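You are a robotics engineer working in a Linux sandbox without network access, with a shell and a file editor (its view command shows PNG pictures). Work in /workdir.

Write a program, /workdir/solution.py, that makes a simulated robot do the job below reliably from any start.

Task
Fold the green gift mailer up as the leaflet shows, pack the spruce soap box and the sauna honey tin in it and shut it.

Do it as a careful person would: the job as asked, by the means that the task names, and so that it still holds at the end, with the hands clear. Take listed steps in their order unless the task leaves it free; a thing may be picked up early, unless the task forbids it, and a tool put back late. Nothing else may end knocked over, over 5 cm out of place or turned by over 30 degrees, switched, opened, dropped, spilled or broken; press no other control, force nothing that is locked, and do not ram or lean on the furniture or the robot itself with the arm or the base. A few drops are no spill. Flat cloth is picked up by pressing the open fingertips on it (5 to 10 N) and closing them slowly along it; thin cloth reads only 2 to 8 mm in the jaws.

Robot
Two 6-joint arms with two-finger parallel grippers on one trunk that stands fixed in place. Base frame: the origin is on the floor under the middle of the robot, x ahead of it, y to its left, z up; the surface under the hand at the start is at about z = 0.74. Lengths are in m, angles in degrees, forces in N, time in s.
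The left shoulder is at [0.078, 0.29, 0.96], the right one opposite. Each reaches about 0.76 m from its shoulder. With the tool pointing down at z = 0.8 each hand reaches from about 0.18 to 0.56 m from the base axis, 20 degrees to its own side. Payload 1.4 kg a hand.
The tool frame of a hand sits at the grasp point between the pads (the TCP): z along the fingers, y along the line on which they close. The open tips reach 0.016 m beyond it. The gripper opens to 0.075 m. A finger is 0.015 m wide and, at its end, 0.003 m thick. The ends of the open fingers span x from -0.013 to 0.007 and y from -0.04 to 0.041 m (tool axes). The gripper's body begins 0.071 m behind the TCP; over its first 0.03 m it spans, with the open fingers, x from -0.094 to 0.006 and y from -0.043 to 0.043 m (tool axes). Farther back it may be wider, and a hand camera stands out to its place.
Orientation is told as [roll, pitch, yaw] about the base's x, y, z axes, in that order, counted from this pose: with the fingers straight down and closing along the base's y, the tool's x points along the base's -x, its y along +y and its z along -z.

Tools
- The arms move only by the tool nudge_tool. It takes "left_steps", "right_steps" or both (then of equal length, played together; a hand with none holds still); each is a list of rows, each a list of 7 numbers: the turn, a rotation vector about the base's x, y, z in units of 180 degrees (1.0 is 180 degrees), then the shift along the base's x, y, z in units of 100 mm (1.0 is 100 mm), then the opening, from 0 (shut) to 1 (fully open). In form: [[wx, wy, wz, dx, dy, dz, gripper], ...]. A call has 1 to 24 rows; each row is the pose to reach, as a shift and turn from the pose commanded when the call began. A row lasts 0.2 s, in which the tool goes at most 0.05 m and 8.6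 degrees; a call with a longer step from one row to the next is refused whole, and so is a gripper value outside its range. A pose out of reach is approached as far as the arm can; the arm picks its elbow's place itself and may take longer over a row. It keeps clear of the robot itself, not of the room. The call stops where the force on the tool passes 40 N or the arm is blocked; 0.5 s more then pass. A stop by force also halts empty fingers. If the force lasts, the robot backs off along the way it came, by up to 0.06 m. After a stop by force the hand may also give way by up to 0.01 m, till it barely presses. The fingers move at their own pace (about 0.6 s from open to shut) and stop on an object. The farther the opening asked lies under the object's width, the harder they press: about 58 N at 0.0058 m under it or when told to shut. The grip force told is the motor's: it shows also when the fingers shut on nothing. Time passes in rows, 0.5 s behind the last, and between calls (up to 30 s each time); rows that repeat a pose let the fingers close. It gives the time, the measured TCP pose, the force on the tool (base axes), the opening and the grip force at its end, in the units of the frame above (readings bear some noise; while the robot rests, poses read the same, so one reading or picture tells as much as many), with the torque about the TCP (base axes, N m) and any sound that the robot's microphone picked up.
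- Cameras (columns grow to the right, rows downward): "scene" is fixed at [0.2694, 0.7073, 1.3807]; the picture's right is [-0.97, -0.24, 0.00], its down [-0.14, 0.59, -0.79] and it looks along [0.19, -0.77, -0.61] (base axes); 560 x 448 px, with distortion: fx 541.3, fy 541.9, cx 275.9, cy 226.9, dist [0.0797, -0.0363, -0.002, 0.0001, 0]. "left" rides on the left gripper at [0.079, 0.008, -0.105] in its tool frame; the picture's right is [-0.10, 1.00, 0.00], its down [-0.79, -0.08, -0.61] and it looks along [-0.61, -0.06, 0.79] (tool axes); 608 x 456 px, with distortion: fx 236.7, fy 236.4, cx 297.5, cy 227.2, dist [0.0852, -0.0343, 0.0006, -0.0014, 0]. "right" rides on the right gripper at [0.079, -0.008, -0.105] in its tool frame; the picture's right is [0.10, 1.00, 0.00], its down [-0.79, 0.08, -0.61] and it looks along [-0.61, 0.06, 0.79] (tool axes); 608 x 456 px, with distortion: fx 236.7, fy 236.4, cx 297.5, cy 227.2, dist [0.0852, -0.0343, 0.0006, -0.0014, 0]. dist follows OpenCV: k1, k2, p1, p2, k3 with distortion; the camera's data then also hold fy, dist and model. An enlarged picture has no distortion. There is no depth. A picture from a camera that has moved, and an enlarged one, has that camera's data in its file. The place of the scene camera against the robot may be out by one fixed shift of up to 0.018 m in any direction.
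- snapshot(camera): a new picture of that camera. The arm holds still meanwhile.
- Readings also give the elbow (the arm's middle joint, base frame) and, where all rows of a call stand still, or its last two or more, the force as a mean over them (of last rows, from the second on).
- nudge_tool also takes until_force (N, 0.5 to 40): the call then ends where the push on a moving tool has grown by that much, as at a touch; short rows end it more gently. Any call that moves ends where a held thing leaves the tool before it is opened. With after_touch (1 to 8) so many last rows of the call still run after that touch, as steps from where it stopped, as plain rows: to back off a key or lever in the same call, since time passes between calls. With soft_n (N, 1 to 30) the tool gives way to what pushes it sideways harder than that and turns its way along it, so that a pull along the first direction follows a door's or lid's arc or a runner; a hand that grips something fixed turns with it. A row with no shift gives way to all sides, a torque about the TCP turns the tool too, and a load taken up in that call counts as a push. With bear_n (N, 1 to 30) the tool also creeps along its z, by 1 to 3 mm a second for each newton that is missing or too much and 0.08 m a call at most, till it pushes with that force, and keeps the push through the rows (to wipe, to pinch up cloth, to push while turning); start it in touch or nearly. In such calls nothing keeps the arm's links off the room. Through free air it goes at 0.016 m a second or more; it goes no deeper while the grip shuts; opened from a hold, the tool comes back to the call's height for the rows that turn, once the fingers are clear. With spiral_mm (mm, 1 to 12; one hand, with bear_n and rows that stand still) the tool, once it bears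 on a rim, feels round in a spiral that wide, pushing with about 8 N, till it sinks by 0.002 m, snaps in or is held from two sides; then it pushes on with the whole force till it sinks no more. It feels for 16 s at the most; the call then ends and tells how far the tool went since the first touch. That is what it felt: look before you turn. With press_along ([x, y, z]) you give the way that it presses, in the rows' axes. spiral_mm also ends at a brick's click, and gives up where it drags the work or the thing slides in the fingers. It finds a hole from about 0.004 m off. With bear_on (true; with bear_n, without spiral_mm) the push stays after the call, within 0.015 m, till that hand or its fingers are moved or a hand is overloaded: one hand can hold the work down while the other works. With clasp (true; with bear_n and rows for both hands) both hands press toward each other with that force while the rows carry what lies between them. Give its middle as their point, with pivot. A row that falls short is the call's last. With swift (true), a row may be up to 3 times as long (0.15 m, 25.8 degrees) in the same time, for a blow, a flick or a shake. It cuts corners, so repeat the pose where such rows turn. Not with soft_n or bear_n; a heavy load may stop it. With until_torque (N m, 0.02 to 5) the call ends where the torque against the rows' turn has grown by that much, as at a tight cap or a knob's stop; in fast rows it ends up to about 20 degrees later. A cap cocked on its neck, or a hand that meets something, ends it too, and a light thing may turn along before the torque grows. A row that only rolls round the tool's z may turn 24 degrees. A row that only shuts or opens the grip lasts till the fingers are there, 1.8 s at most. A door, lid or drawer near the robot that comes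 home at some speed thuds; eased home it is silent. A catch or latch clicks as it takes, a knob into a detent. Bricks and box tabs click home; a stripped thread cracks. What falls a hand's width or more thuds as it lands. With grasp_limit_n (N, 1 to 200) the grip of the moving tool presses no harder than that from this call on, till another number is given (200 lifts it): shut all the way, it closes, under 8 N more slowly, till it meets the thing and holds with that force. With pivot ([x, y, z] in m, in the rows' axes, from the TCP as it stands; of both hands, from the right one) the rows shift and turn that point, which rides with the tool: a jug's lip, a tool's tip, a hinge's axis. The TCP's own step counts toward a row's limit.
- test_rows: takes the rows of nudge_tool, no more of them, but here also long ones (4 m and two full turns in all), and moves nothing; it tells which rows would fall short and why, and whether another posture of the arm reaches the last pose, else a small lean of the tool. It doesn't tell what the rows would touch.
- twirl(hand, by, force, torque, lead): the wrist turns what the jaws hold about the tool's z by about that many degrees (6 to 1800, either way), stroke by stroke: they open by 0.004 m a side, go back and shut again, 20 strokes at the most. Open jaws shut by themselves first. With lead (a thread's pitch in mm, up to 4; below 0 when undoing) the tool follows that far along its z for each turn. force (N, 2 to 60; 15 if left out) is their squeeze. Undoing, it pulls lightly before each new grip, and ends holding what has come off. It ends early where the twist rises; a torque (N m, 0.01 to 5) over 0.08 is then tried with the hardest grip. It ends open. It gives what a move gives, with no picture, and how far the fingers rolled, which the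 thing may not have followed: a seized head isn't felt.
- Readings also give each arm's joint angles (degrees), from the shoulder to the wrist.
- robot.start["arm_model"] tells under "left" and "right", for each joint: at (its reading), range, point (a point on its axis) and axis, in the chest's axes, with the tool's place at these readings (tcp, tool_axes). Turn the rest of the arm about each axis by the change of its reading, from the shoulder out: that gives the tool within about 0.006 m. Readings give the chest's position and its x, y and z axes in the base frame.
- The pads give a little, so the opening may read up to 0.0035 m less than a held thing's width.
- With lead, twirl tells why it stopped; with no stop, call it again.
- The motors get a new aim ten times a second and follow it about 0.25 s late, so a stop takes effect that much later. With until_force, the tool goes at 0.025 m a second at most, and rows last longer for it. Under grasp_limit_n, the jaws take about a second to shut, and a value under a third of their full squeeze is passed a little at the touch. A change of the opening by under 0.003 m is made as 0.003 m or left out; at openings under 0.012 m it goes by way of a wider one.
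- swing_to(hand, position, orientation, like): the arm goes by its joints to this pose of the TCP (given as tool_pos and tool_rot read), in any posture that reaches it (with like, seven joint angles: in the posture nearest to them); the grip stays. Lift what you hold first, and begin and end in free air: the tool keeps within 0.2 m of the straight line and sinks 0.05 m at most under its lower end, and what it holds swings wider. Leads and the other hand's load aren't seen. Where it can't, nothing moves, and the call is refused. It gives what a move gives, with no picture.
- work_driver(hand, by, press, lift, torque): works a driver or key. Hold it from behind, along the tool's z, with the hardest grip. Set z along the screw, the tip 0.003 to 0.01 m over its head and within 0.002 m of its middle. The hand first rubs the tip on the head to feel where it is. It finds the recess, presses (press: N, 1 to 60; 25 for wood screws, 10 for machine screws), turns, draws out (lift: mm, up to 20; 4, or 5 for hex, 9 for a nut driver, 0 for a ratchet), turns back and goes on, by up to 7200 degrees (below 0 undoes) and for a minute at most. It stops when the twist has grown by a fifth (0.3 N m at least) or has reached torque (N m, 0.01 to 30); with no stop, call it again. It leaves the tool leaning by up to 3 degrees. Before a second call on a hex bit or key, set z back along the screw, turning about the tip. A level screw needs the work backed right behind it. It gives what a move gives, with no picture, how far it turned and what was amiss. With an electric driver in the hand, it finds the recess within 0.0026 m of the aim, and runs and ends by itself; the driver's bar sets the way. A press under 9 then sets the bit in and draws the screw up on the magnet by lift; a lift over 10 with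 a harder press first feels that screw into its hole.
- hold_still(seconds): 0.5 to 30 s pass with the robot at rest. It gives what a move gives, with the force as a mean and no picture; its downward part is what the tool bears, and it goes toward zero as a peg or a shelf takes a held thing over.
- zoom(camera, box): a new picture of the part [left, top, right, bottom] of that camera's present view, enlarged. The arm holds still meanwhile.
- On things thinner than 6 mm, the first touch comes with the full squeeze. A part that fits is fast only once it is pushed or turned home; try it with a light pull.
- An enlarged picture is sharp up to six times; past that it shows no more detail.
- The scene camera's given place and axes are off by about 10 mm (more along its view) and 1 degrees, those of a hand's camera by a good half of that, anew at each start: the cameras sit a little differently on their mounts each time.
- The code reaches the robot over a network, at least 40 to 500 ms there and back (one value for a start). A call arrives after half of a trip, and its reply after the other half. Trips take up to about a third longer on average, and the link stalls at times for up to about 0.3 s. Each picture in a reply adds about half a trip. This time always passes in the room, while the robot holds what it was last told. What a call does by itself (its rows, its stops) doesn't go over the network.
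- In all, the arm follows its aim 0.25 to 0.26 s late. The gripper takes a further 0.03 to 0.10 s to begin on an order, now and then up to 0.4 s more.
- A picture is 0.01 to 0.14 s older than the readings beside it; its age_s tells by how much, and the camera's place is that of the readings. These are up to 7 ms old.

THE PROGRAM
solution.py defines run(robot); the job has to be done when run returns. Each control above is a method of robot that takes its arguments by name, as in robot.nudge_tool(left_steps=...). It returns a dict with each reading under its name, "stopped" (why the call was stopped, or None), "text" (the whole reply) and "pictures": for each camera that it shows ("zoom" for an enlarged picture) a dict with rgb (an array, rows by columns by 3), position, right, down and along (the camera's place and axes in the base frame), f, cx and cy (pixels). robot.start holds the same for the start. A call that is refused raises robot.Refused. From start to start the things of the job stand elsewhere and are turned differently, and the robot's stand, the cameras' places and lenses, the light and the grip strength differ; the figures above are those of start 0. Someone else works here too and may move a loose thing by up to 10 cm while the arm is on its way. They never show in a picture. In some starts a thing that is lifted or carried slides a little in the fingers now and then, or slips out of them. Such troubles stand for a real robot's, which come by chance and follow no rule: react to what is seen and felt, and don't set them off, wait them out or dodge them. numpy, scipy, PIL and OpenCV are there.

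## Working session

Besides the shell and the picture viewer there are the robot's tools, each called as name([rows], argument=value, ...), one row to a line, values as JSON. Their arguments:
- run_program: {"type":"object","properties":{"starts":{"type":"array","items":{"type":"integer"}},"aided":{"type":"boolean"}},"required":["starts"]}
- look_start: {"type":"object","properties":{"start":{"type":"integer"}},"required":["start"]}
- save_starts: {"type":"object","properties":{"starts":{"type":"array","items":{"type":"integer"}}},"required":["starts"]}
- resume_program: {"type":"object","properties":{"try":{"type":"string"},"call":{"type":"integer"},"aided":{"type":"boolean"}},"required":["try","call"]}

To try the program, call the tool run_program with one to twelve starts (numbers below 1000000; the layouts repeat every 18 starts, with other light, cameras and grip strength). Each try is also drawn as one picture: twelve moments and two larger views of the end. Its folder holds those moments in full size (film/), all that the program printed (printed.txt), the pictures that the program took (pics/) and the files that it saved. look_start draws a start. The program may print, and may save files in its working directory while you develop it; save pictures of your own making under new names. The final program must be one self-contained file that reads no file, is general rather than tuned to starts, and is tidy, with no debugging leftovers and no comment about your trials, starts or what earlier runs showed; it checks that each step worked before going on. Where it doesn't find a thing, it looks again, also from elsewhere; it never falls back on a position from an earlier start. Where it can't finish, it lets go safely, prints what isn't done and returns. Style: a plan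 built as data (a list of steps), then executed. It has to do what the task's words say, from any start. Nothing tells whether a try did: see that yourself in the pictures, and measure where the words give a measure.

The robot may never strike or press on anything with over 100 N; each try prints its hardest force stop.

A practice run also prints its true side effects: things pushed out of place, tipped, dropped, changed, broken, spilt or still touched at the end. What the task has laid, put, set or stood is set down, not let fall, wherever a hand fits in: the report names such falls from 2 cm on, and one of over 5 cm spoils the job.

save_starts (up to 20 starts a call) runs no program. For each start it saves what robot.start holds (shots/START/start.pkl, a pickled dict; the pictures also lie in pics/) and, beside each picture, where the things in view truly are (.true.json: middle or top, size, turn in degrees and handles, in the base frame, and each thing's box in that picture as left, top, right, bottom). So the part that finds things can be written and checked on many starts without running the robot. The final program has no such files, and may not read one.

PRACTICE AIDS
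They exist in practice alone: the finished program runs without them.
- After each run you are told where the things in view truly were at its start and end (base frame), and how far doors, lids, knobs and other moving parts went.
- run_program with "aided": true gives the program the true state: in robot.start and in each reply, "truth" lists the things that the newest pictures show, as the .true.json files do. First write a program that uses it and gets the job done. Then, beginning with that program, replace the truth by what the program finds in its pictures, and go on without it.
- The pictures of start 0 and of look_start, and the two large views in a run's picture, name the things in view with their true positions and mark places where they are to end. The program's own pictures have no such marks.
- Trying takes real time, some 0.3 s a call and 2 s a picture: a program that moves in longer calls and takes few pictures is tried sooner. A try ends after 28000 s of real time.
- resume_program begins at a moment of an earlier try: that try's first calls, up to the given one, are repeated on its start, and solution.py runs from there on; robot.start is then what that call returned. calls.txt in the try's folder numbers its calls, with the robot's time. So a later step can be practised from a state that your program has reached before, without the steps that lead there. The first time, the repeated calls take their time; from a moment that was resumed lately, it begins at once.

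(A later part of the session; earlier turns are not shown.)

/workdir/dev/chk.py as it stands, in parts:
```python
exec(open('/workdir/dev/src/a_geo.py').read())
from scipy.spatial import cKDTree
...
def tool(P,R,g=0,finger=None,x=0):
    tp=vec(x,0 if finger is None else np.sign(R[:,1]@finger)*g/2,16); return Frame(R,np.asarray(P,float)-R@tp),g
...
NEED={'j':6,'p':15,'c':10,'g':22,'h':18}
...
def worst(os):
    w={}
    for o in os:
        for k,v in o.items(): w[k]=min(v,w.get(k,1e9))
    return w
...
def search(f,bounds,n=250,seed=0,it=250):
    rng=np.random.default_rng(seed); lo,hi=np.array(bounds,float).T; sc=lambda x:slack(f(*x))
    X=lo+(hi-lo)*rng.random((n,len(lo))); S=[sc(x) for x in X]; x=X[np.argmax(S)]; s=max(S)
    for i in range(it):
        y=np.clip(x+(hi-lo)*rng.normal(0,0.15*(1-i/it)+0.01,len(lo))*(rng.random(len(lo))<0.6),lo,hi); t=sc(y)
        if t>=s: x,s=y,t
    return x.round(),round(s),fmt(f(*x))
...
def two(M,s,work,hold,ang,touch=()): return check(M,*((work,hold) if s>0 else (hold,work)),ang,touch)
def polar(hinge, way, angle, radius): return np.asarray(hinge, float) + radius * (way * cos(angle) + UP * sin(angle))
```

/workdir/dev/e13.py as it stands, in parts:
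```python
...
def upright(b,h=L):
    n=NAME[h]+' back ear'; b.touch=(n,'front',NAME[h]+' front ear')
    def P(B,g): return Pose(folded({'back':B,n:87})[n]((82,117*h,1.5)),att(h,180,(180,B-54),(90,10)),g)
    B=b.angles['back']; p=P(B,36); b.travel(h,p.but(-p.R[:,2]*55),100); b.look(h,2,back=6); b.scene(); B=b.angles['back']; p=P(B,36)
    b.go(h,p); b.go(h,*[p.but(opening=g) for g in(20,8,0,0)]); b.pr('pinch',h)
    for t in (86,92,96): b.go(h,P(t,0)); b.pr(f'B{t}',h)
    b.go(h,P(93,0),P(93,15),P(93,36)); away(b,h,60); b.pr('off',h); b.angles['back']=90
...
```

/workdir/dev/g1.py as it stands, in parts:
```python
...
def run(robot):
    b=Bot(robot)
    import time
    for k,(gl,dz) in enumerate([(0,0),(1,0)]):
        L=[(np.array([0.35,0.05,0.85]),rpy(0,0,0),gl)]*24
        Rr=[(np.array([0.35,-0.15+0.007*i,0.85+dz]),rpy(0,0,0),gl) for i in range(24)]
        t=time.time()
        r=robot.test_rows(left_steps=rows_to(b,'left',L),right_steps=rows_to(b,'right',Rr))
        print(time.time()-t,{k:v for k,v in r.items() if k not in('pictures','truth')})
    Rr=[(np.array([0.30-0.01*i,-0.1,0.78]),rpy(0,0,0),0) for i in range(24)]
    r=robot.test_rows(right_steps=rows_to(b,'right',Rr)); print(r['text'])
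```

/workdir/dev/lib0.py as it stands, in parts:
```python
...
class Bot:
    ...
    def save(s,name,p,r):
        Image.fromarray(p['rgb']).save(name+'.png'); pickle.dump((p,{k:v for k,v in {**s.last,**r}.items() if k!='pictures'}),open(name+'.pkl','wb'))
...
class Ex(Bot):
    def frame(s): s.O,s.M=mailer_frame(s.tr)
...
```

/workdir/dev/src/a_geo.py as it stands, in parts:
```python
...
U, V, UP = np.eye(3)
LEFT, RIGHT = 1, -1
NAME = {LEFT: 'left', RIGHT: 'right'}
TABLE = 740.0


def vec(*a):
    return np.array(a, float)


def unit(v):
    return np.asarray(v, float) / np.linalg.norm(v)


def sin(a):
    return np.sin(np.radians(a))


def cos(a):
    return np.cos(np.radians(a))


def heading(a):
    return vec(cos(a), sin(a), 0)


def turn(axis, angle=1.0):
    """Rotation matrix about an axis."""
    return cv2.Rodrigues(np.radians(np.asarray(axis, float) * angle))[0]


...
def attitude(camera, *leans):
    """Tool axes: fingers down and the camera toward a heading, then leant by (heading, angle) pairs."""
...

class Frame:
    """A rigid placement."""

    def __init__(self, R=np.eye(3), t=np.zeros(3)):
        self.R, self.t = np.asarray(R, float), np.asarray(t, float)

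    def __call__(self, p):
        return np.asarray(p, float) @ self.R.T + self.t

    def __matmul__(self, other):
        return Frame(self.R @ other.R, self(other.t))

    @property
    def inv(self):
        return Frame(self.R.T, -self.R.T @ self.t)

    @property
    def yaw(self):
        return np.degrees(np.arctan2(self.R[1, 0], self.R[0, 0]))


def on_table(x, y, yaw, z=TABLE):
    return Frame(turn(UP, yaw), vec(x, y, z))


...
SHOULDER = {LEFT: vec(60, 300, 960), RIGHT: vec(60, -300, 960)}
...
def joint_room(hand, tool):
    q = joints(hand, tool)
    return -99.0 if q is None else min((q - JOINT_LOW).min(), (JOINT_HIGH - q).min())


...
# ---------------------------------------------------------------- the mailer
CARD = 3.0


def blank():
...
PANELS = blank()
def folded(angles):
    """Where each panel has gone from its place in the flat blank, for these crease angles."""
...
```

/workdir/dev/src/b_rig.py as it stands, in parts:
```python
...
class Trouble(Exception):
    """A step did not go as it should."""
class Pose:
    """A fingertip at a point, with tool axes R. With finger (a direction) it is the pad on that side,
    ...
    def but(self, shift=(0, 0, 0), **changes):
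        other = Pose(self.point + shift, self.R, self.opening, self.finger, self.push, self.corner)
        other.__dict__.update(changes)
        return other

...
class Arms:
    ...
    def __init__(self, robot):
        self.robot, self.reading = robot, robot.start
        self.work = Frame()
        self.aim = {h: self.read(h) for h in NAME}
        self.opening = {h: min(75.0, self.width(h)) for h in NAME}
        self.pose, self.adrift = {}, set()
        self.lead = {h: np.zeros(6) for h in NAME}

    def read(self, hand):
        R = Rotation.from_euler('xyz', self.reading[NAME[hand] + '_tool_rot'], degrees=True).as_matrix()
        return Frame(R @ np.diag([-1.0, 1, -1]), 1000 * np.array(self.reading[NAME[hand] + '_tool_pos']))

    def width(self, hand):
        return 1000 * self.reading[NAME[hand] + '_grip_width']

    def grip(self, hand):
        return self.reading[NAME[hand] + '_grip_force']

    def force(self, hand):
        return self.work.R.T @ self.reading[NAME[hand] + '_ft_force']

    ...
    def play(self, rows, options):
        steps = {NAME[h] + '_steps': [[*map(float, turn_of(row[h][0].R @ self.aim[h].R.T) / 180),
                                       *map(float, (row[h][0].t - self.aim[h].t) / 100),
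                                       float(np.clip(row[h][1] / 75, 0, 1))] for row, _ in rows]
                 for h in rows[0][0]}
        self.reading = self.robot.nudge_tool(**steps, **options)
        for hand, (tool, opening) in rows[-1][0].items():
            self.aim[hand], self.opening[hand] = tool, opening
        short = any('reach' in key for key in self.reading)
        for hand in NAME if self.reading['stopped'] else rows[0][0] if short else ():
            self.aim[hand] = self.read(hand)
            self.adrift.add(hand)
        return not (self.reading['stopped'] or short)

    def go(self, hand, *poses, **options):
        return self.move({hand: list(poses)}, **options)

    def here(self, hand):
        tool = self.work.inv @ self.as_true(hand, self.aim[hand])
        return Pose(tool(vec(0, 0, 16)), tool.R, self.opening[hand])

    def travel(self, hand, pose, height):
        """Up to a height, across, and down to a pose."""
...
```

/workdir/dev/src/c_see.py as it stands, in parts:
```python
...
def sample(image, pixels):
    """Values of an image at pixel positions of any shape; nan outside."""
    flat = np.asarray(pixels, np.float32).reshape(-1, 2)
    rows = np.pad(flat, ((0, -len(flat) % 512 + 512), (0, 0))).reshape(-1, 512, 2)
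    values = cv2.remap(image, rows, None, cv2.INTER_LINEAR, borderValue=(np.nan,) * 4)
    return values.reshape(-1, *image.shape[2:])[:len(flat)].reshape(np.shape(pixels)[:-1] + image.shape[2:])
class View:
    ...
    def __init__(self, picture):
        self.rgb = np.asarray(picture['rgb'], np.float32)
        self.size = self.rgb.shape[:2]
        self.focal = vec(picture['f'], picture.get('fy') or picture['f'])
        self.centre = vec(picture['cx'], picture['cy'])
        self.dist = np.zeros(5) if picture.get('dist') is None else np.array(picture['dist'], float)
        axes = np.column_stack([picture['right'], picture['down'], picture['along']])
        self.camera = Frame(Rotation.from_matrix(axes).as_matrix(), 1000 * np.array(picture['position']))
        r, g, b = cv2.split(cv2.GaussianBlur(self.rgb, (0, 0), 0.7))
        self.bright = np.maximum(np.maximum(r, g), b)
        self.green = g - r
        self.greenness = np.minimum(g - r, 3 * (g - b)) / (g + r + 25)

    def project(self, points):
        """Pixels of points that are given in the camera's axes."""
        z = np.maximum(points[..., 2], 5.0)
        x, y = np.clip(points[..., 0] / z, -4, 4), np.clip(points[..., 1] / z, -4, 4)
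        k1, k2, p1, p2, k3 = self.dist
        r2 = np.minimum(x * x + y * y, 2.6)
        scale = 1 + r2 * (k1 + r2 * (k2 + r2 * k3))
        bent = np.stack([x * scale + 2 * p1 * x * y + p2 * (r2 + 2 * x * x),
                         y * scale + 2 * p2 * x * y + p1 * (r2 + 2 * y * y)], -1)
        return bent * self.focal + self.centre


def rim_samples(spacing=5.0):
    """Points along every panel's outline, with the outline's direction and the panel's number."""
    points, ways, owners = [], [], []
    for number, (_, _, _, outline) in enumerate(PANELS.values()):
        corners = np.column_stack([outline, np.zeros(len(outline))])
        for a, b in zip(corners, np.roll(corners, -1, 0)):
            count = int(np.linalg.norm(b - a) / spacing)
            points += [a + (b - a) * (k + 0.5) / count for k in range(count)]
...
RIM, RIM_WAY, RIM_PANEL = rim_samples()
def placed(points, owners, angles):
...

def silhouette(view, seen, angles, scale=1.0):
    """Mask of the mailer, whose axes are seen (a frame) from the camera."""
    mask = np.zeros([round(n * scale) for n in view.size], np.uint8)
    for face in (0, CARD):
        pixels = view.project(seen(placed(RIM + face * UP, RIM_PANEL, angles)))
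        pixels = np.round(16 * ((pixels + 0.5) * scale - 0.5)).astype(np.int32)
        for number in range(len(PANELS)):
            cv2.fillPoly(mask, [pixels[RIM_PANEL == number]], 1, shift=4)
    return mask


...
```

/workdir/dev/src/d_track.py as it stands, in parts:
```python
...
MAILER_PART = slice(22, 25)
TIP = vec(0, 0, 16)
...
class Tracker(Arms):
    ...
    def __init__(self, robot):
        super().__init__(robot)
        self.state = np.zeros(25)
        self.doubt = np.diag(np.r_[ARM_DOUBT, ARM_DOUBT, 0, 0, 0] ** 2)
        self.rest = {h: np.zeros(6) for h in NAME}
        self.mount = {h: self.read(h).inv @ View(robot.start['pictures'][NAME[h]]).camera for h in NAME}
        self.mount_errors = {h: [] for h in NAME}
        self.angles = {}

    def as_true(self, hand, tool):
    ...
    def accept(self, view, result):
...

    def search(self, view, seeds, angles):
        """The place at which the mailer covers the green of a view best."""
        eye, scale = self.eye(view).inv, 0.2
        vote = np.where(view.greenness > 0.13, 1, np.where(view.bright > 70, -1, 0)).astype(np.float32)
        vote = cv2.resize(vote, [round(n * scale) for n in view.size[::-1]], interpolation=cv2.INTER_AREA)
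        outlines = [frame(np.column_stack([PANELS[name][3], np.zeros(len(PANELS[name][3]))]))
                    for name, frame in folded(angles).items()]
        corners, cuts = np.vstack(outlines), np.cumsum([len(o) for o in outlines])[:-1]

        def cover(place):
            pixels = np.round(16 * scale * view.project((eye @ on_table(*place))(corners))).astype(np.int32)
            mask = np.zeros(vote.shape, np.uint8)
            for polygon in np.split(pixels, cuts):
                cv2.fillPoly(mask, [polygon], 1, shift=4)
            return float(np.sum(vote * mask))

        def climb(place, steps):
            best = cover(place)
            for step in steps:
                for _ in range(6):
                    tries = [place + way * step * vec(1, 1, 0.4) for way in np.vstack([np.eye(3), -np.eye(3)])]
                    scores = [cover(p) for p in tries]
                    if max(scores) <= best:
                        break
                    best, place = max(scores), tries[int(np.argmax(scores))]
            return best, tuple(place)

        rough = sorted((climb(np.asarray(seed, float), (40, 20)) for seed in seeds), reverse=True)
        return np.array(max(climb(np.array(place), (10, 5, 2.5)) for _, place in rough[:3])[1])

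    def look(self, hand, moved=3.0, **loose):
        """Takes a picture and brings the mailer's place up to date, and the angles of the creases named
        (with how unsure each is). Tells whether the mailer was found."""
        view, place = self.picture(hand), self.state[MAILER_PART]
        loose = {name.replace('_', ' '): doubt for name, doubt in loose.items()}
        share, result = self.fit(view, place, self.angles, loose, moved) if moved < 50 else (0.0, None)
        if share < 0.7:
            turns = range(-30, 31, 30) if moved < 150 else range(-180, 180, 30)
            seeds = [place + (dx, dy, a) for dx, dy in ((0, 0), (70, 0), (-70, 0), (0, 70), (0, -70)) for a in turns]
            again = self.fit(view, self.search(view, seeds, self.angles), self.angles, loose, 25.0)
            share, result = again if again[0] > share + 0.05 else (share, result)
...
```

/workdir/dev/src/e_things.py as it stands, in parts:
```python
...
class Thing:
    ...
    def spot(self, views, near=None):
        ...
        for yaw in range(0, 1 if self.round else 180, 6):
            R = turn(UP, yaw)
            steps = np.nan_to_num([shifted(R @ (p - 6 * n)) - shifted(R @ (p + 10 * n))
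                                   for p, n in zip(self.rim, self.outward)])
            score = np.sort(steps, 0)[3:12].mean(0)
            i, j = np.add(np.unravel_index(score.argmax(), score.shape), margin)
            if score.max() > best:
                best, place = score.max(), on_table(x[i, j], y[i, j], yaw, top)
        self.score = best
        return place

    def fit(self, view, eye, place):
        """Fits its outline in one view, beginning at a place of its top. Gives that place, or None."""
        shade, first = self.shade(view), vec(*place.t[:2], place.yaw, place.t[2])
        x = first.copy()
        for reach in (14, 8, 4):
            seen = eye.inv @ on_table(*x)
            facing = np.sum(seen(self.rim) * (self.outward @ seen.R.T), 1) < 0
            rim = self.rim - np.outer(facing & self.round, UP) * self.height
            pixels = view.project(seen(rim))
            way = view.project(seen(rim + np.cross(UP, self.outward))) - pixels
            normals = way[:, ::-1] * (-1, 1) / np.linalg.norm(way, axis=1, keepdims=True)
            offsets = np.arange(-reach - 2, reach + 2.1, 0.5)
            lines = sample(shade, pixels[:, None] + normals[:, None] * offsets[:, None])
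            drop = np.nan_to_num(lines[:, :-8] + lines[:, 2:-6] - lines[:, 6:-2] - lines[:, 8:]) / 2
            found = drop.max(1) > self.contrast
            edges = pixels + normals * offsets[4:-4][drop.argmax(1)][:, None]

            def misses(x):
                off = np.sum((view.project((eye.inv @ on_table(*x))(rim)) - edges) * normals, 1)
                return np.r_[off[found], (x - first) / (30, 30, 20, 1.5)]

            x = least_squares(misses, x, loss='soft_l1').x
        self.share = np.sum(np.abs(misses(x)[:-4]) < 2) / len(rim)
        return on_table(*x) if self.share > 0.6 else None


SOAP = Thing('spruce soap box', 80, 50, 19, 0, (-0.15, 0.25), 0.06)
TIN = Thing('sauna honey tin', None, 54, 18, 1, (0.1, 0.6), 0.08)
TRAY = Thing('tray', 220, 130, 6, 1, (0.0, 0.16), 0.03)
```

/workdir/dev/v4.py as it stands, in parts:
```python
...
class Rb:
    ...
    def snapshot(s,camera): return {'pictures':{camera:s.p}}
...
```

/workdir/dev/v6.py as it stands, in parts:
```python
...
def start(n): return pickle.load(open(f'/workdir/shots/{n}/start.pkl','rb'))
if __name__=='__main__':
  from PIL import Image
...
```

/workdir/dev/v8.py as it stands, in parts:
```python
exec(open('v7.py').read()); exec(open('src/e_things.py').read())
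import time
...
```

```bash
cd /workdir/dev; mkdir -p old; cp -r src old/src1; cp x0.py dry.py old/; python3 - <<'E'
import re
def sub(f,a,b):
    s=open(f).read(); assert a in s,(f,a); open(f,'w').write(s.replace(a,b))
f='src/e_things.py'
s=open(f).read(); i=s.index('    def fit(self'); j=s.index('SOAP = ')
s=s[:i]+'''    def fit(self, view, eye, place):
        """Fits its outline in one view, beginning at a place of its top. Gives that place, or None."""
        shade, first, top = self.shade(view), vec(*place.t[:2], place.yaw), place.t[2]
        x = first.copy()
        for reach in (14, 8, 4):
            seen = eye.inv @ on_table(*x, top)
            facing = np.sum(seen(self.rim) * (self.outward @ seen.R.T), 1) < 0
            rim = self.rim - np.outer(facing, UP) * self.height * (1 if self.round else 0.5)
            pixels = view.project(seen(rim))
            way = view.project(seen(rim + np.cross(UP, self.outward))) - pixels
            normals = way[:, ::-1] * (-1, 1) / np.linalg.norm(way, axis=1, keepdims=True)
            offsets = np.arange(-reach - 2, reach + 2.1, 0.5)
            lines = sample(shade, pixels[:, None] + normals[:, None] * offsets[:, None])
            drop = np.nan_to_num(lines[:, :-8] + lines[:, 2:-6] - lines[:, 6:-2] - lines[:, 8:]) / 2
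            found = drop.max(1) > self.contrast
            edges = pixels + normals * offsets[4:-4][drop.argmax(1)][:, None]

            def misses(x):
                off = np.sum((view.project((eye.inv @ on_table(*x, top))(rim)) - edges) * normals, 1)
                return np.r_[np.where(facing, off / 3, off)[found], (x - first) / (30, 30, 20)]

            x = least_squares(misses, x, loss='soft_l1').x
        return on_table(*x, top) if np.sum(np.abs(misses(x)[:-3]) < 2.5) > len(rim) / 2 else None


'''+s[j:]
s=s.replace("        self.score = best\n","")
open(f,'w').write(s)

f='src/d_track.py'
s=open(f).read(); i=s.index('    def search(self')
s=s[:i]+'''    def search(self, view, seeds, angles):
        """The place at which the mailer covers the green of a view best."""
        eye, shape = self.eye(view).inv, outlines(angles)

        def climb(place, steps):
            best = view.cover(eye @ on_table(*place), shape)
            for step in steps:
                for _ in range(6):
                    tries = [place + way * step * vec(1, 1, 0.4) for way in np.vstack([np.eye(3), -np.eye(3)])]
                    scores = [view.cover(eye @ on_table(*p), shape) for p in tries]
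                    if max(scores) <= best:
                        break
                    best, place = max(scores), tries[int(np.argmax(scores))]
            return best, tuple(place)

        rough = sorted((climb(np.asarray(seed, float), (40, 20)) for seed in seeds), reverse=True)
        return np.array(max(climb(np.array(place), (10, 5, 2.5)) for _, place in rough[:3])[1])

    def look(self, hand, loose=None, moved=3.0, guesses=()):
        """Takes a picture and brings the mailer's place up to date, and the angles of the loose creases (each
        with how unsure it is), beginning at the guess that suits the picture best. Tells whether it was found."""
        self.view = view = self.picture(hand)
        place, loose = self.state[MAILER_PART], loose or {}
        angles = max(({**self.angles, **guess} for guess in [*guesses, {}]),
                     key=lambda angles: view.cover(self.eye(view).inv @ self.work, outlines(angles)))
        share, result = self.fit(view, place, angles, loose, moved) if moved < 50 else (0.0, None)
        if share < 0.7:
            turns = range(-30, 31, 30) if moved < 150 else range(-180, 180, 30)
            seeds = [place + (dx, dy, a) for dx, dy in ((0, 0), (70, 0), (-70, 0), (0, 70), (0, -70)) for a in turns]
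            again = self.fit(view, self.search(view, seeds, angles), angles, loose, 25.0)
            share, result = again if again[0] > max(share + 0.1, 0.65) else (share, result)
        elif np.abs((result[0][MAILER_PART] - place) * (1, 1, 2)).max() > 3 * max(moved, 2):
            again = self.fit(view, result[0][MAILER_PART], angles, loose, 25.0)
            share, result = again if again[0] > share - 0.03 else (share, result)
        self.share = share
        if share > 0.5:
            self.accept(view, result)
        return share > 0.5

    def shift_work(self, frame):
        """Takes note that the hands are moving the mailer to a place."""
        self.work, self.state[MAILER_PART] = frame, (*frame.t[:2], frame.yaw)
        self.doubt[MAILER_PART, MAILER_PART] += np.diag([10.0, 10, 5]) ** 2
'''
s=s.replace("        self.angles = {}\n","        self.angles, self.view, self.share = dict.fromkeys(PANELS, 0.0), None, 0.0\n")
open(f,'w').write(s)

sub('src/c_see.py',"""(g + r + 25)
""","""(g + r + 25)
        vote = np.where(self.greenness > 0.13, 1, np.where(self.bright > 70, -1, 0)).astype(np.float32)
        self.vote = cv2.resize(vote, None, fx=0.25, fy=0.25, interpolation=cv2.INTER_AREA)
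""")
sub('src/c_see.py',"""        return bent * self.focal + self.centre
""",'''        return bent * self.focal + self.centre

    def cover(self, seen, shape):
        """How much green, less what is not green, lies within outlines whose axes are seen from the camera."""
        pixels = np.round(4 * self.project(seen(np.vstack(shape))) - 6).astype(np.int32)
        mask = np.zeros(self.vote.shape, np.uint8)
        for polygon in np.split(pixels, np.cumsum([len(outline) for outline in shape[:-1]])):
            cv2.fillPoly(mask, [polygon], 1, shift=4)
        return float(np.sum(self.vote * mask))
''')
sub('src/c_see.py',"def silhouette(view, seen, angles, scale=1.0):","def silhouette(view, seen, angles):")
sub('src/c_see.py',"np.zeros([round(n * scale) for n in view.size], np.uint8)","np.zeros(view.size, np.uint8)")
sub('src/c_see.py',"""        pixels = view.project(seen(placed(RIM + face * UP, RIM_PANEL, angles)))
        pixels = np.round(16 * ((pixels + 0.5) * scale - 0.5)).astype(np.int32)
""","""        pixels = np.round(16 * view.project(seen(placed(RIM + face * UP, RIM_PANEL, angles)))).astype(np.int32)
""")
open('src/a_geo.py','a').write('''

def outlines(angles):
    """The panels' outlines at these crease angles."""
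    return [frame(np.pad(PANELS[name][3], ((0, 0), (0, 1)))) for name, frame in folded(angles).items()]


def polar(hinge, way, angle, radius, behind=0.0):
    """The point at a radius on a flap that lay along way from its hinge and has turned up by an angle."""
    return np.asarray(hinge, float) + radius * (way * cos(angle) + UP * sin(angle)) - behind * onward(way, angle)


def onward(way, angle):
    """The direction in which that flap turns on."""
    return UP * cos(angle) - way * sin(angle)


def on_tuck(lid, tuck, radius, behind=0.0):
    """The point at a radius on the tuck flap of the erected box, at these crease angles."""
    return polar(polar(LID_HINGE, U, 90 + lid, 104.3), U, 90 + lid + tuck, radius, behind)
''')
sub('src/a_geo.py',"CARD = 3.0\n","CARD = 3.0\nLID_HINGE = vec(54, 20, 62.2)\n")
sub('src/a_geo.py','''class Frame:''','''def leaning(hand, camera, *leans):
    """The same with the headings of the left hand, which are mirrored for the right one."""
    return attitude(hand * camera, *[(hand * toward, angle) for toward, angle in leans])


class Frame:''')
sub('src/a_geo.py',"TABLE = 740.0\n","TABLE = 740.0\nBACKWARD, OUTWARD, FRONTWARD = 0, 90, 180\n")
f='src/b_rig.py'
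s=open(f).read(); s=s[:s.index('\n\ndef polar')]; open(f,'w').write(s)
sub(f,"self.pose, self.adrift = {}, set()","self.pose, self.adrift, self.clicks = {}, set(), 0")
sub(f,"        short = any(","        self.clicks += str(self.reading.get('heard')).count('click')\n        short = any(")
sub(f,'''    @property
    def tip(self):''','''    def moved(self, frame):
        return self.but(point=frame(self.point), R=frame.R @ self.R)

    @property
    def tip(self):''')
E
cat > src/f_hands.py <<'E'


# ---------------------------------------------------------------- moves that the steps share
class Hands(Tracker):
    """Looking before touching, holding the mailer, and letting it go."""

    def __init__(self, robot):
        super().__init__(robot)
        self.holding = dict.fromkeys(NAME)
        self.bench = None

    def check(self, fine, trouble):
        if not fine:
            raise Trouble(trouble)

    def must(self, hand, *poses, **options):
        self.check(self.go(hand, *poses, **options), f'the {NAME[hand]} arm did not get through its move')

    def park(self, hand):
        """Takes a hand aside, to where it sees the whole mailer."""
        self.release(hand)
        self.travel(hand, Pose((-20, 180 * hand, 135), leaning(hand, 125, (OUTWARD, 20)), 70), 125)

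    def inspect(self, hand, loose=None, guesses=(), moved=3.0):
        """Looks at the mailer from aside, if need be with the other hand."""
        for hand in (hand, -hand):
            self.park(hand)
            if self.look(hand, loose, moved, guesses):
                return
        raise Trouble('the mailer is not to be seen')

    def approach(self, hand, pose, height, loose=None):
        """Travels to a pose and looks from there, and again if the mailer was not where it was thought to be."""
        self.release(hand)
        for _ in range(3):
            self.check(self.travel(hand, pose, height), f'the {NAME[hand]} hand does not get to the mailer')
            before = self.tip(hand)
            if not self.look(hand, loose):
                self.inspect(hand, loose, moved=20)
            elif np.linalg.norm(self.tip(hand) - before) < 15:
                return
        raise Trouble('the mailer does not keep its place')

    def withdraw(self, hand, distance=80):
        pose = self.here(hand) if hand in self.adrift else self.pose[hand].but(push=None)
        self.go(hand, pose, pose.but(-distance * pose.R[:, 2]))

    def release(self, hand):
        if self.holding[hand] == 'front wall':
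            pose = self.pose[hand].but(push=None)
            self.go(hand, pose, pose.but(opening=20), pose.but(opening=40))
        if self.holding[hand]:
            self.withdraw(hand, 90)
        self.holding[hand] = None

    def pin(self, hand, what, point, R, opening, force, loose=None):
        """Presses the fingertips on a point of the mailer, and stays."""
        lowest = min(R[2] @ (x, side * (opening / 2 + 3), 0) for x in (-8, 7) for side in (-1, 1))
        pose, push = Pose(point - lowest * UP, R, opening), 0.6 * force
        self.approach(hand, pose.but(-28 * R[:, 2]), point[2] + 75, loose)
        self.must(hand, pose, pose.but(push=-push * UP), step=8)
        for _ in range(3):
            lack = force - self.force(hand)[2]
            if abs(lack) > 4:
                push += 0.6 * lack
                self.must(hand, pose.but(push=-push * UP))
        self.holding[hand] = what
        self.check(self.force(hand)[2] > force / 2 and abs(self.tip(hand)[2] - pose.point[2]) < 14,
                   f'the {what} is not held down')

    def off_bench(self):
        """How far the mailer lies from its working place, as a share of what is allowed."""
        off = self.bench.inv @ self.work
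        return max(np.linalg.norm(off.t) / 12, abs(off.yaw) / 4)

    def hold_front(self, hand):
        """Takes the front wall with one hand, draws the mailer to its working place and bears down on it."""
        if self.holding[hand] == 'front wall' and hand not in self.adrift:
            return
        if self.holding[-hand] or hand * self.tool(-hand).t[1] > -140:
            self.park(-hand)
        walled = self.angles[NAME[hand] + ' outer'] > 60
        pose = Pose((-55, hand * 32, 35) if walled else (-55, hand * 38, 30), leaning(hand, OUTWARD, (OUTWARD, 42)), 42)
        self.approach(hand, pose.but(-60 * pose.R[:, 2]), 95, {'back': 4})
        self.must(hand, pose)
        self.must(hand, *[pose.but(opening=opening) for opening in (25, 10, 0, 0)], grasp_limit_n=200)
        self.holding[hand] = 'front wall'
        self.check(0.8 < self.width(hand) < 9, 'the front wall is not in the jaws')
        self.angles['front'] = 90
        pose = pose.but(UP * (self.tip(hand)[2] - pose.point[2]), opening=0)
        if self.off_bench() > 1.2:
            self.shift_work(self.bench)
            self.must(hand, pose, step=15)
        self.must(hand, pose.but(push=-12 * UP))

    def let_go(self):
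        """Frees both hands from whatever they touch."""
        for hand in sorted(NAME, key=lambda hand: bool(self.holding[hand])):
            if hand in self.pose and not self.holding[hand] and self.tip(hand)[2] < 215:
                pose = self.here(hand)
                self.go(hand, pose.but(opening=min(75, max(30, self.width(hand) + 8))), grasp_limit_n=200)
                self.withdraw(hand, np.clip(130 - self.tip(hand)[2], 40, 90))
            self.release(hand)
E
cat > src/g_job.py <<'E'


# ---------------------------------------------------------------- the steps
BEST_BENCH = vec(372, -140, -15)        # x, y and turn at which both arms reach all of the mailer best
ROOM = np.vstack([RIM[::3], [(u, 246, 0) for u in (-42, -27, -12)]])     # the blank, and the fingers beside it
SURVEYS = [{LEFT: (370, 230, 110), RIGHT: (340, -200, -110)}, {LEFT: (340, 60, 110), RIGHT: (370, -330, -125)},
           {LEFT: (420, 200, 170), RIGHT: (330, -120, -170)}]


def gap_to(tray, place):
    """How far the blank at a place, and the fingers beside it, keep from the tray."""
    beyond = np.abs((tray.inv @ on_table(*place))(ROOM)[:, :2]) - (110, 65)
    return (np.linalg.norm(np.maximum(beyond, 0), axis=1) + np.minimum(beyond.max(1), 0)).min()


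class Job(Hands):
    """One method for each step of the plan. Each can be begun again after a trouble."""

    def __init__(self, robot):
        super().__init__(robot)
        self.tray, self.seen_at = None, {}

    # ------------------------------------------------------------ the flat blank
    def survey(self):
        self.shift_work(on_table(*BEST_BENCH))
        views, found = [], set()
        for number, spots in enumerate([{}] + SURVEYS):
            if spots:
                self.move({hand: [Pose((x, y, TABLE + 160), attitude(camera, (camera, 8)), 72).moved(self.work.inv)]
                           for hand, (x, y, camera) in spots.items()})
            for hand in (RIGHT, LEFT):
                if self.look(hand, moved=0.5 if found else 200):
                    found.add(hand)
                views.append((self.view, self.eye(self.view)))
            self.tray = TRAY.spot(views) if number > 1 else None
            if self.tray and len(found) == 2:
                break
        self.check(len(found) == 2, 'the mailer is not to be seen')
        self.seen_at = {thing: thing.spot(views) or self.tray for thing in (SOAP, TIN)}

        def cost(place):
            crowded = max(0, 16 - gap_to(self.tray, place)) if self.tray else 0
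            return np.sum(((place - BEST_BENCH) / (20, 40, 8)) ** 2) + crowded

        shifts = np.mgrid[-20:21:10, -80:1:5, -6:16:3].reshape(3, -1).T
        self.bench = on_table(*min(BEST_BENCH + shifts, key=cost))

    def slide_blank(self):
        for _ in range(4):
            if self.off_bench() < 1:
                return
            self.park(LEFT)
            self.pin(RIGHT, 'blank', (12, -20, CARD), leaning(RIGHT, 100, (100, 15)), 68, 13)
            pose, start = self.pose[RIGHT], self.state[MAILER_PART].copy()
            goal, shares = vec(*self.bench.t[:2], self.bench.yaw), np.linspace(0, 1, 9)[1:]
            ways = [[start + k * (goal - start) - bow * sin(180 * k) * V for k in shares] for bow in (0, 20, 40, 60)]
            way = max(ways, key=lambda way: min(8, *(gap_to(self.tray, p) for p in way))) if self.tray else ways[0]
            self.shift_work(self.bench)
            poses = [pose.moved(self.bench.inv @ on_table(*place)) for place in way]
            push = pose.push + 4 * unit(poses[-1].point - poses[-2].point)
            self.must(RIGHT, *[p.but(push=push) for p in poses], step=15, swing=4)
            self.release(RIGHT)
            self.approach(RIGHT, pose.but((0, -40, 90), push=None), 90, {'back': 3})
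        self.check(self.off_bench() < 2, 'the blank does not follow the hand')

    # ------------------------------------------------------------ front and back walls
    def raise_front(self):
        """With the back wall pinned, tips the blank up by its front edge, takes that edge and lays the base down."""
        self.slide_blank()
        self.pin(RIGHT, 'back wall', (82, -25, CARD), leaning(RIGHT, 110, (80, 32)), 0, 25)
        hinge, R = vec(54, 56, 0), leaning(LEFT, OUTWARD, (FRONTWARD, 12))
        edge, push, depth = Pose(polar(hinge, -U, 0, 168), R, 40, -U), 8.0, 3.0
        self.approach(LEFT, edge.but((-6, 0, 18)), 80)
        self.must(LEFT, edge.but((-6, 0, -1)), step=8)
        for _ in range(5):
            self.must(LEFT, edge.but(-depth * UP, push=push * U), step=8)
            if self.grip(LEFT) > 2.7 and self.force(LEFT)[2] > 2:
                break
            push += np.clip(6.6 - 2 * self.grip(LEFT), 0, 3)
            depth += np.clip((6 - self.force(LEFT)[2]) / 3, -1, 2)
        self.must(LEFT, *[edge.but(point=polar(hinge, -U, a, 168), push=polar((0, 0, 0), -U, a, 2 - push, -1.5))
                          for a in (1, 2, 4, 8, 16, 24, 32, 40, 46, 52)])
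        self.check(self.grip(LEFT) > 1, 'the front edge slipped off the finger')
        self.must(LEFT, *[edge.but(point=polar(hinge, -U, *at)) for at in ((48, 160), (40, 163), (30, 168), (20, 178))],
                  edge.but((-8, 0, 30), opening=66))

        R = turn(-U, 8) @ R
        for angle, opening in ((25, 66), (40, 66), (55, 40), (72, 40)):
            pose = Pose(polar(hinge, -U, angle, 168) + 22 * R[:, 2], R, opening, -U)
            self.must(LEFT, pose.but(push=3 * U))
        self.must(LEFT, *[pose.but(opening=opening) for opening in (30, 20, 10, 0, 0)])
        self.check(self.width(LEFT) > 0.8, 'the front wall is not in the jaws')
        self.park(RIGHT)
        self.must(LEFT, *[Pose(polar(hinge, -U, a, 108) + 36 * UP, attitude(OUTWARD, (FRONTWARD, lean), (OUTWARD, 8)))
                          for a, lean in ((50, 8), (25, 4), (10, 0), (0, 0))])
        pose = self.pose[LEFT]
        self.angles.update(front=90, back=30)
        self.look(RIGHT, {'front': 10, 'back': 15, 'lid': 5}, 10)
        self.must(LEFT, pose.but(opening=12), pose.but(opening=25))
        self.must(LEFT, pose.but((-12, 0, 10), opening=50), pose.but((-20, 0, 60), opening=50))
        self.angles['front'] = 44
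        self.inspect(RIGHT, {'front': 10, 'back': 8}, moved=6)
        self.check(self.angles['front'] > 20 and self.angles['back'] > 12, 'the walls have not come up')

    def crease(self, hand, pose, hinge, way):
        """Presses a wall that leans over the base down on it, so that it springs back to upright."""
        force = 8.0
        for angle in (150, 156, 161, 166, 171, 174, 174, 174):
            push = force * (onward(way, angle) - UP) / 2 - 4 * way
            if not self.go(hand, pose.but(point=polar(hinge, way, angle, 52, 2), push=push), step=6):
                break
            if self.tip(hand)[2] < 15:
                break
            force += np.clip(0.6 * (30 - self.force(hand)[2]), -3, 7)

    def fold_back(self):
        self.pin(LEFT, 'left flap', (-10, 179, CARD), leaning(LEFT, 88, (88, 35)), 60, 23, {'front': 8, 'back': 8})
        hinge = vec(54, -30, 1.5)

        def at(angle, radius, tilt=0, aside=1.0, deeper=0):
            R = attitude(-184, (-125, 28 * aside), (BACKWARD, tilt))
            return Pose(polar(hinge, U, angle, radius) + deeper * R[:, 2] - 20 * aside * V, R, corner=7)

        angle = self.angles['back']
        self.must(RIGHT, at(angle, 200).but((0, -60, 30)), at(angle, 236), at(angle, 238, deeper=26))
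        self.look(RIGHT, {'back': 5, 'lid': 5})
        angle = self.angles['back']
        self.must(RIGHT, at(angle, 236, deeper=26), at(angle, 218, deeper=22), at(angle + 12, 218, deeper=22))
        self.must(RIGHT, at(60, 218, deeper=22), at(75, 195, 10), at(90, 195, 17), at(105, 180, 20),
                  at(120, 150, 15, 0.7), at(130, 100, 5, 0.3), at(135, 70, 0, 0.1), at(138, 50, 0, 0))
        self.crease(RIGHT, self.pose[RIGHT].but(corner=0), hinge, U)
        self.must(RIGHT, at(150, 52, 0, 0), at(135, 70, 0, 0.1), at(125, 110, 5, 0.3), at(115, 170, 15, 0.7),
                  at(100, 190, 20), at(85, 195, 20), at(75, 245, 10), at(75, 245, 10).but(-170 * V),
                  Pose((40, -220, 170), leaning(RIGHT, 130, (OUTWARD, 20))))
        self.angles.update({'left back ear': -42, 'right back ear': -42})
        self.inspect(RIGHT, {'back': 8, 'lid': 3, 'front': 8}, [{'back': angle} for angle in range(40, 105, 8)])
        self.check(self.angles['back'] > 70, 'the back wall does not stay up')

    def fold_front(self):
        self.pin(RIGHT, 'right flap', (0, -186, CARD), leaning(RIGHT, OUTWARD, (OUTWARD, 35)), 68, 26, {'back': 5})
        hinge, R, angle = vec(-54, -28, 1.5), attitude(98, (150, 20)), self.angles['front']
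        pose = Pose(np.maximum(polar(hinge, -U, angle, 60) - (18, 0, 15), (-200, -200, 4)), R)
        self.approach(LEFT, pose.but(25 * UP), 100, {'front': 5})
        self.must(LEFT, pose)
        self.must(LEFT, *[pose.but(point=polar(hinge, -U, a, 53, 2), push=3 * onward(-U, a) + 2 * (a > 85) * U)
                          for a in np.linspace(angle, 140, 8)])
        self.crease(LEFT, pose, hinge, -U)
        self.must(LEFT, *[pose.but(point=polar(hinge, -U, a, 50, 3)) for a in (160, 145, 130, 110, 90, 75)])
        self.withdraw(LEFT, 60)
        self.angles.update({'left front ear': -42, 'right front ear': -42})
        self.inspect(LEFT, {'front': 10, 'back': 5}, [{'front': angle} for angle in range(45, 100, 10)])
        self.check(self.angles['front'] > 66, 'the front wall does not stay up')

    # ------------------------------------------------------------ ears
    def fold_ear(self, hand, wall):
        """Sweeps an ear round until it lies against its wall; it springs back to square."""
        self.hold_front(-hand)
        name, back = f'{NAME[hand]} {wall} ear', wall == 'back'
        mirror, height = vec(1 if back else -1, hand, 1), 20 if back else 24

        def at(angle, behind=3, radius=38):
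            share, radius = np.interp(angle, (-50, 138), (0, 1)), radius - 5 * (60 < angle < 130)
            if back:
                R = leaning(hand, 200 + 38 * share, (FRONTWARD, 27 + 3 * share), (OUTWARD, 52 - 10 * share))
            else:
                R = leaning(hand, 90 - 10 * share, (OUTWARD, 42), (BACKWARD, np.interp(angle, (110, 160), (0, 14))))
            return Pose(mirror * (vec(56, 85, height) + radius * heading(angle + 90) + behind * heading(angle)), R)

        lead = ((-50, 118, 104), (-50, 105, 108), (-30, 90, 115), (-10, 72, 119), (20, 48, 122)) if back else (
            (-50, 100, 112), (-30, 84, 117), (0, 60, 123), (20, 44, 123))
        lead = [at(angle).but(point=mirror * (u, v, height)) for angle, u, v in lead]
        if back:
            self.travel(hand, lead[0].but((0, 60 * hand, 45)), 110)
        self.approach(hand, lead[0].but(35 * UP), 0 if back else 110, {'back': 5, name: 10})
        self.must(hand, lead[0])
        self.must(hand, *lead[1:], *[at(a).but(push=-mirror * heading(a)) for a in (50, 75, 100, 120, 140, 152, 162)])
        self.must(hand, *([at(140, 6), at(110, 6), at(85, 6), at(65, 8)] if back else [at(135, 5, 36)]))
        self.withdraw(hand, 70)
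        self.angles[name] = 84
        self.look(hand, {'back': 4})

    def square_back(self):
        """Draws the back wall upright by its left ear, so that the side wall can pass the ear."""
        self.hold_front(RIGHT)

        def at(angle, opening):
            ear = folded({'back': angle, 'left back ear': 87})['left back ear']
            return Pose(ear((82, 117, 1.5)), attitude(FRONTWARD, (FRONTWARD, angle - 54), (OUTWARD, 10)), opening)

        pose = at(self.angles['back'], 36)
        self.approach(LEFT, pose.but(-55 * pose.R[:, 2]), 100, {'back': 6})
        self.must(LEFT, at(self.angles['back'], 36))
        self.must(LEFT, *[at(self.angles['back'], opening) for opening in (20, 8, 0, 0)])
        self.check(self.width(LEFT) > 0.8, 'the back ear is not in the jaws')
        self.must(LEFT, at(86, 0), at(92, 0), at(96, 0), at(96, 0))
        self.must(LEFT, at(93, 0), at(93, 15), at(93, 36))
        self.withdraw(LEFT, 60)
        self.angles['back'] = 90
        self.look(LEFT, {'back': 6})
        self.check(self.angles['back'] > 82, 'the back wall leans back')

    # ------------------------------------------------------------ side walls
    def lift_inner(self, hand):
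        """Tips the inner wall up by its edge, so that it stays a little off the table."""
        side, way = NAME[hand], hand * V
        hinge, R = vec(-27, hand * 152, 1.5), leaning(hand, FRONTWARD, (FRONTWARD, 16), (OUTWARD, 12))
        self.approach(hand, Pose((-27, hand * 236, 30), R, 40, way), 100)
        for _ in range(3):
            first = max(0.0, self.angles[side + ' top'] + self.angles[side + ' outer'])
            if first > 12:
                return
            height = polar(hinge, way, first, 66.5)[2]
            below = R[:, 2] * (0, 1, 1) * (height + 1.5) / -R[2, 2]

            def at(angle, push=None):
                return Pose(polar(hinge, way, angle, 66.5) + below, R, 40, way, push, corner=7)

            self.must(hand, at(first).but(10 * way + 15 * UP), at(first).but(8 * way))
            self.must(hand, at(first).but(6 * way - 1.5 * UP), at(first, -6 * way).but(-1.5 * UP), step=8)
            for angles in (first + vec(1, 2, 4, 8, 14), (first + 22, 40, 50, 62)):
                self.must(hand, *[at(a, 1.5 * cos(a) * UP - max(2.5, 6 * cos(a)) * way) for a in angles])
            self.must(hand, at(50), at(37), at(25), at(22).but(18 * way))
            self.angles[side + ' top'] = 18
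            self.look(hand, {side + ' top': 15, side + ' outer': 2}, guesses=[{side + ' top': 0}])
        self.check(self.angles[side + ' top'] + self.angles[side + ' outer'] > 12, f'the {side} flap stays flat')

    def stand_outer(self, hand):
        """Slides the shut fingers in under the flap and pushes the outer wall upright."""
        side, way, hinge = NAME[hand], hand * V, vec(-15, hand * 88.2, 1.5)

        def at(angle, radius, lean=48, force=0, above=0):
            R = leaning(hand, FRONTWARD, (FRONTWARD, 20 - max(0, radius - 90) / 4), (OUTWARD, lean))
            return Pose(polar(hinge, way, angle, radius, 3 * min(1, angle / 10)) + above * UP, R,
                        push=force * cos(angle) * (0.4 * (angle > 0) * UP - way))

        self.must(hand, at(0, 150, 30, above=30), at(0, 140, above=7), at(0, 100, above=4))
        self.must(hand, at(0, 75, above=1), at(0, 65, force=2), at(0, 63, force=3), step=8)
        self.must(hand, at(4, 63, force=3), at(9, 62, force=3), at(16, 60, force=3), at(26, 58, force=2))
        self.must(hand, *[at(a, 53, lean, 2) for a, lean in ((40, 45), (55, 40), (70, 35), (82, 32), (90, 30))])
        self.angles.update({side + ' outer': 90, side + ' top': 20, side + ' front ear': 90, side + ' back ear': 90})

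    def roll_over(self, hand):
        """Bends the inner wall over the ears, and takes both walls between the jaws."""
        way = hand * V

        def at(inward, height, opening, lean=28, inward_push=0, down_push=0, u=-28, frontward=20):
            return Pose((u, hand * (88.2 - inward), height),
                        leaning(hand, FRONTWARD, (FRONTWARD, frontward), (OUTWARD, lean)), opening, -way,
                        down_push * (U / 4 - UP) - inward_push * way, corner=7)

        for _ in range(3):
            self.must(hand, at(-4.5, 54, 0, inward_push=4))
            felt = (self.tip(hand) - self.pose[hand].point) @ way
            self.work = self.work @ Frame(t=felt * way)
            if felt > -2:
                break
        self.check(felt > -2, f'the {NAME[hand]} outer wall is not to be felt')
        self.must(hand, at(-8, 56, 0), at(-6, 66, 15), at(-3, 72, 26))
        for inward, height, *push in ((0, 72, 4, 0), (4, 71, 6, 1), (8, 68, 6, 3), (11, 63, 4, 5), (13, 58, 2, 5),
                                      (20, 53, 2, 4), (26, 46, 2, 3)):
            self.must(hand, at(inward, height, 34, 28, *push))
        for lean, depth, u, frontward in ((25, 30, -22, 23), (18, 36, -18, 26), (10, 40, -15, 28)):
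            inward = 10 + depth * sin(lean)
            self.must(hand, at(inward, 63 - depth * cos(lean), (inward + 1.5) / cos(lean), lean, 0, 0, u, frontward))

    def seat_tabs(self, hand):
        """Squeezes the two walls together and strokes them down, then presses on their top."""
        def at(opening, height=30, push=0):
            return Pose((-15, hand * (89.7 - max(opening, 9.5) / 2), height),
                        leaning(hand, FRONTWARD, (FRONTWARD, 28)), opening, push=-push * UP, corner=7)

        self.must(hand, at(26, 24))
        self.must(hand, at(20, 27), at(14), at(0), at(0))
        self.must(hand, at(0), at(0), grasp_limit_n=11)
        for height, push in ((30, 5), (29, 10), (26, 12), (22, 12), (18, 12)):
            if not self.go(hand, at(0, height, push), step=4) or self.force(hand)[2] > 27:
                break
        height = self.tip(hand)[2]
        self.must(hand, at(0, height, 4).but(opening=30), at(0, height).but(opening=30), grasp_limit_n=200)
        self.withdraw(hand, 70)
        top = Pose((-12, hand * 85, 65), leaning(hand, FRONTWARD, (FRONTWARD, 30), (OUTWARD, 8)), corner=7)
        for pose in (top.but(15 * UP), top, top.but(push=-3 * UP), top.but(push=-7 * UP)):
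            self.must(hand, pose)
        self.withdraw(hand, 60)

    def roll_side(self, hand):
        side = NAME[hand]
        self.hold_front(-hand)
        self.lift_inner(hand)
        self.stand_outer(hand)
        self.clicks = 0
        self.roll_over(hand)
        self.seat_tabs(hand)
        self.check(self.clicks, f'the {side} tabs have not clicked home')
        self.angles.update({side + ' outer': 90, side + ' top': 90, side + ' inner': 90, 'back': 90})

    # ------------------------------------------------------------ packing
    def facing(self, thing, place):
        """The heading, in the robot's axes, from which the left hand takes a thing at a place."""
        way = SHOULDER[LEFT] - place.t
        home = np.degrees(np.arctan2(way[1], way[0])) % 360
        home -= np.clip((340 - place.t[0]) / 1.5, 0, 60)
        return home if thing.round else home + (place.yaw - home + 90) % 180 - 90

    def look_for(self, thing, near=None, hand=LEFT):
        view = self.picture(hand)
        place = thing.spot([(view, self.eye(view))], near)
        return place and thing.fit(view, self.eye(view), place)

    def look_down(self, thing, place):
        """Looks for a thing from above a place."""
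        camera = self.facing(thing, place)
        lean = np.clip((np.linalg.norm((place.t - SHOULDER[LEFT])[:2]) - 420) / 5, 3, 32)
        R = attitude(camera, (camera, lean))
        self.travel(LEFT, Pose(vec(*place.t[:2], TABLE + 22) - R @ (20, 0, 82), R, 74).moved(self.work.inv), 95)
        return self.look_for(thing, place.t) or self.look_for(thing)

    def locate(self, thing):
        """Where the top of a thing lies outside the box, as seen from right above it."""
        spots = [self.seen_at[thing], self.tray] + [on_table(x, y, 0) for y in (130, 300) for x in (330, 500)]
        for spot in filter(None, spots):
            for _ in range(3):
                place = self.look_down(thing, spot)
                if not place:
                    break
                self.seen_at[thing] = place
                if np.linalg.norm((place.t - spot.t)[:2]) < 25:
                    return place
                spot = place
        raise Trouble(f'the {thing.name} is not to be seen')

    def packed(self, thing, hands):
        for hand in hands:
            self.approach(hand, Pose((-12, 40 * hand, 130), leaning(hand, OUTWARD, (OUTWARD, 8), (FRONTWARD, 5)), 74), 125)
            place = self.look_for(thing, self.work.t, hand)
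            if hand == RIGHT:
                self.park(hand)
            if place and (np.abs(self.work.inv(place.t)[:2]) < (32, 56)).all():
                return True
            self.park(hand)
        return False

    def pick(self, thing, off_middle):
        for _ in range(3):
            place = self.locate(thing)
            camera = self.facing(thing, place)
            point = vec(*place.t[:2], TABLE + 9) + off_middle * heading(camera)
            pose = Pose(point, attitude(camera, (camera, 29)), 74).moved(self.work.inv)
            self.must(LEFT, pose.but(60 * UP), pose.but(28 * UP))
            now = self.look_for(thing, place.t)
            if not now or np.linalg.norm(now.t - place.t) < 18:
                break
            self.seen_at[thing] = now
        self.must(LEFT, pose.but(9 * UP), step=10)
        self.check(self.force(LEFT)[2] < 9, f'the fingers have come down on the {thing.name}')
        self.must(LEFT, pose, step=6)
        pose = pose.but(UP * np.clip((self.force(LEFT)[2] - 2) / 2.5, 0, 6), opening=0)
        self.must(LEFT, pose.but(opening=74), pose, pose, grasp_limit_n=14)
        self.check(abs(self.width(LEFT) - thing.width) < 6, f'the {thing.name} is not in the jaws')
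        return pose

    def pack(self, thing, u, v, off_middle):
        """Carries a thing to a place in the box, leaning clear of the lid and of the nearer side wall."""
        self.park(RIGHT)
        self.release(LEFT)
        taken = self.pick(thing, off_middle)
        R = attitude(FRONTWARD, (FRONTWARD, 29), (-np.sign(v) * OUTWARD, 9))
        down = Pose((u - off_middle, v, 11.5), R)

        def carry(*poses, **options):
            self.check(self.go(LEFT, *poses, carrying=True, **options) and self.width(LEFT) > thing.width - 8,
                       f'the {thing.name} has left the jaws')

        carry(taken.but(32 * UP), down.but(point=vec(-30, 175, 45)), down.but(point=vec(-30, 125, 98)))
        self.look(LEFT)
        carry(down.but((-18, 0, 88)))
        self.look(LEFT)
        carry(down.but(60 * UP), down.but(25 * UP), down.but(8 * UP), down, step=15)
        down = down.but(opening=self.width(LEFT) + 9)
        self.must(LEFT, down, down, grasp_limit_n=200)
        self.must(LEFT, down.but(30 * UP), down.but((-30, 0, 105)))
        self.check(self.packed(thing, NAME), f'the {thing.name} is not in the box')

    # ------------------------------------------------------------ the lid
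    def fold_wing(self, hand):
        """Sweeps a wing round until it lies against the lid; it springs back to square."""
        self.hold_front(-hand)
        name, mirror = NAME[hand] + ' wing', vec(1, hand, 1)

        def at(angle, behind=3):
            share = min(1, angle / 170)
            R = leaning(hand, 200 + 20 * share, (FRONTWARD, 15 + 20 * share), (OUTWARD, 52 - 10 * share))
            return Pose(mirror * (vec(54, 77.5, 104) + 38 * heading(angle + 90) + behind * heading(angle)), R)

        self.approach(hand, at(0, 25).but(70 * hand * V), 130, {'lid': 3})
        self.must(hand, at(0, 25))
        for angles in ((0, 15, 30, 50, 70, 90, 110, 130, 145), (155, 165, 172)):
            self.must(hand, *[at(a).but(push=-2 * mirror * heading(a)) for a in angles])
        self.must(hand, at(150, 6), at(120, 6), at(90, 6), at(65, 8))
        self.withdraw(hand, 70)
        self.angles[name] = 85
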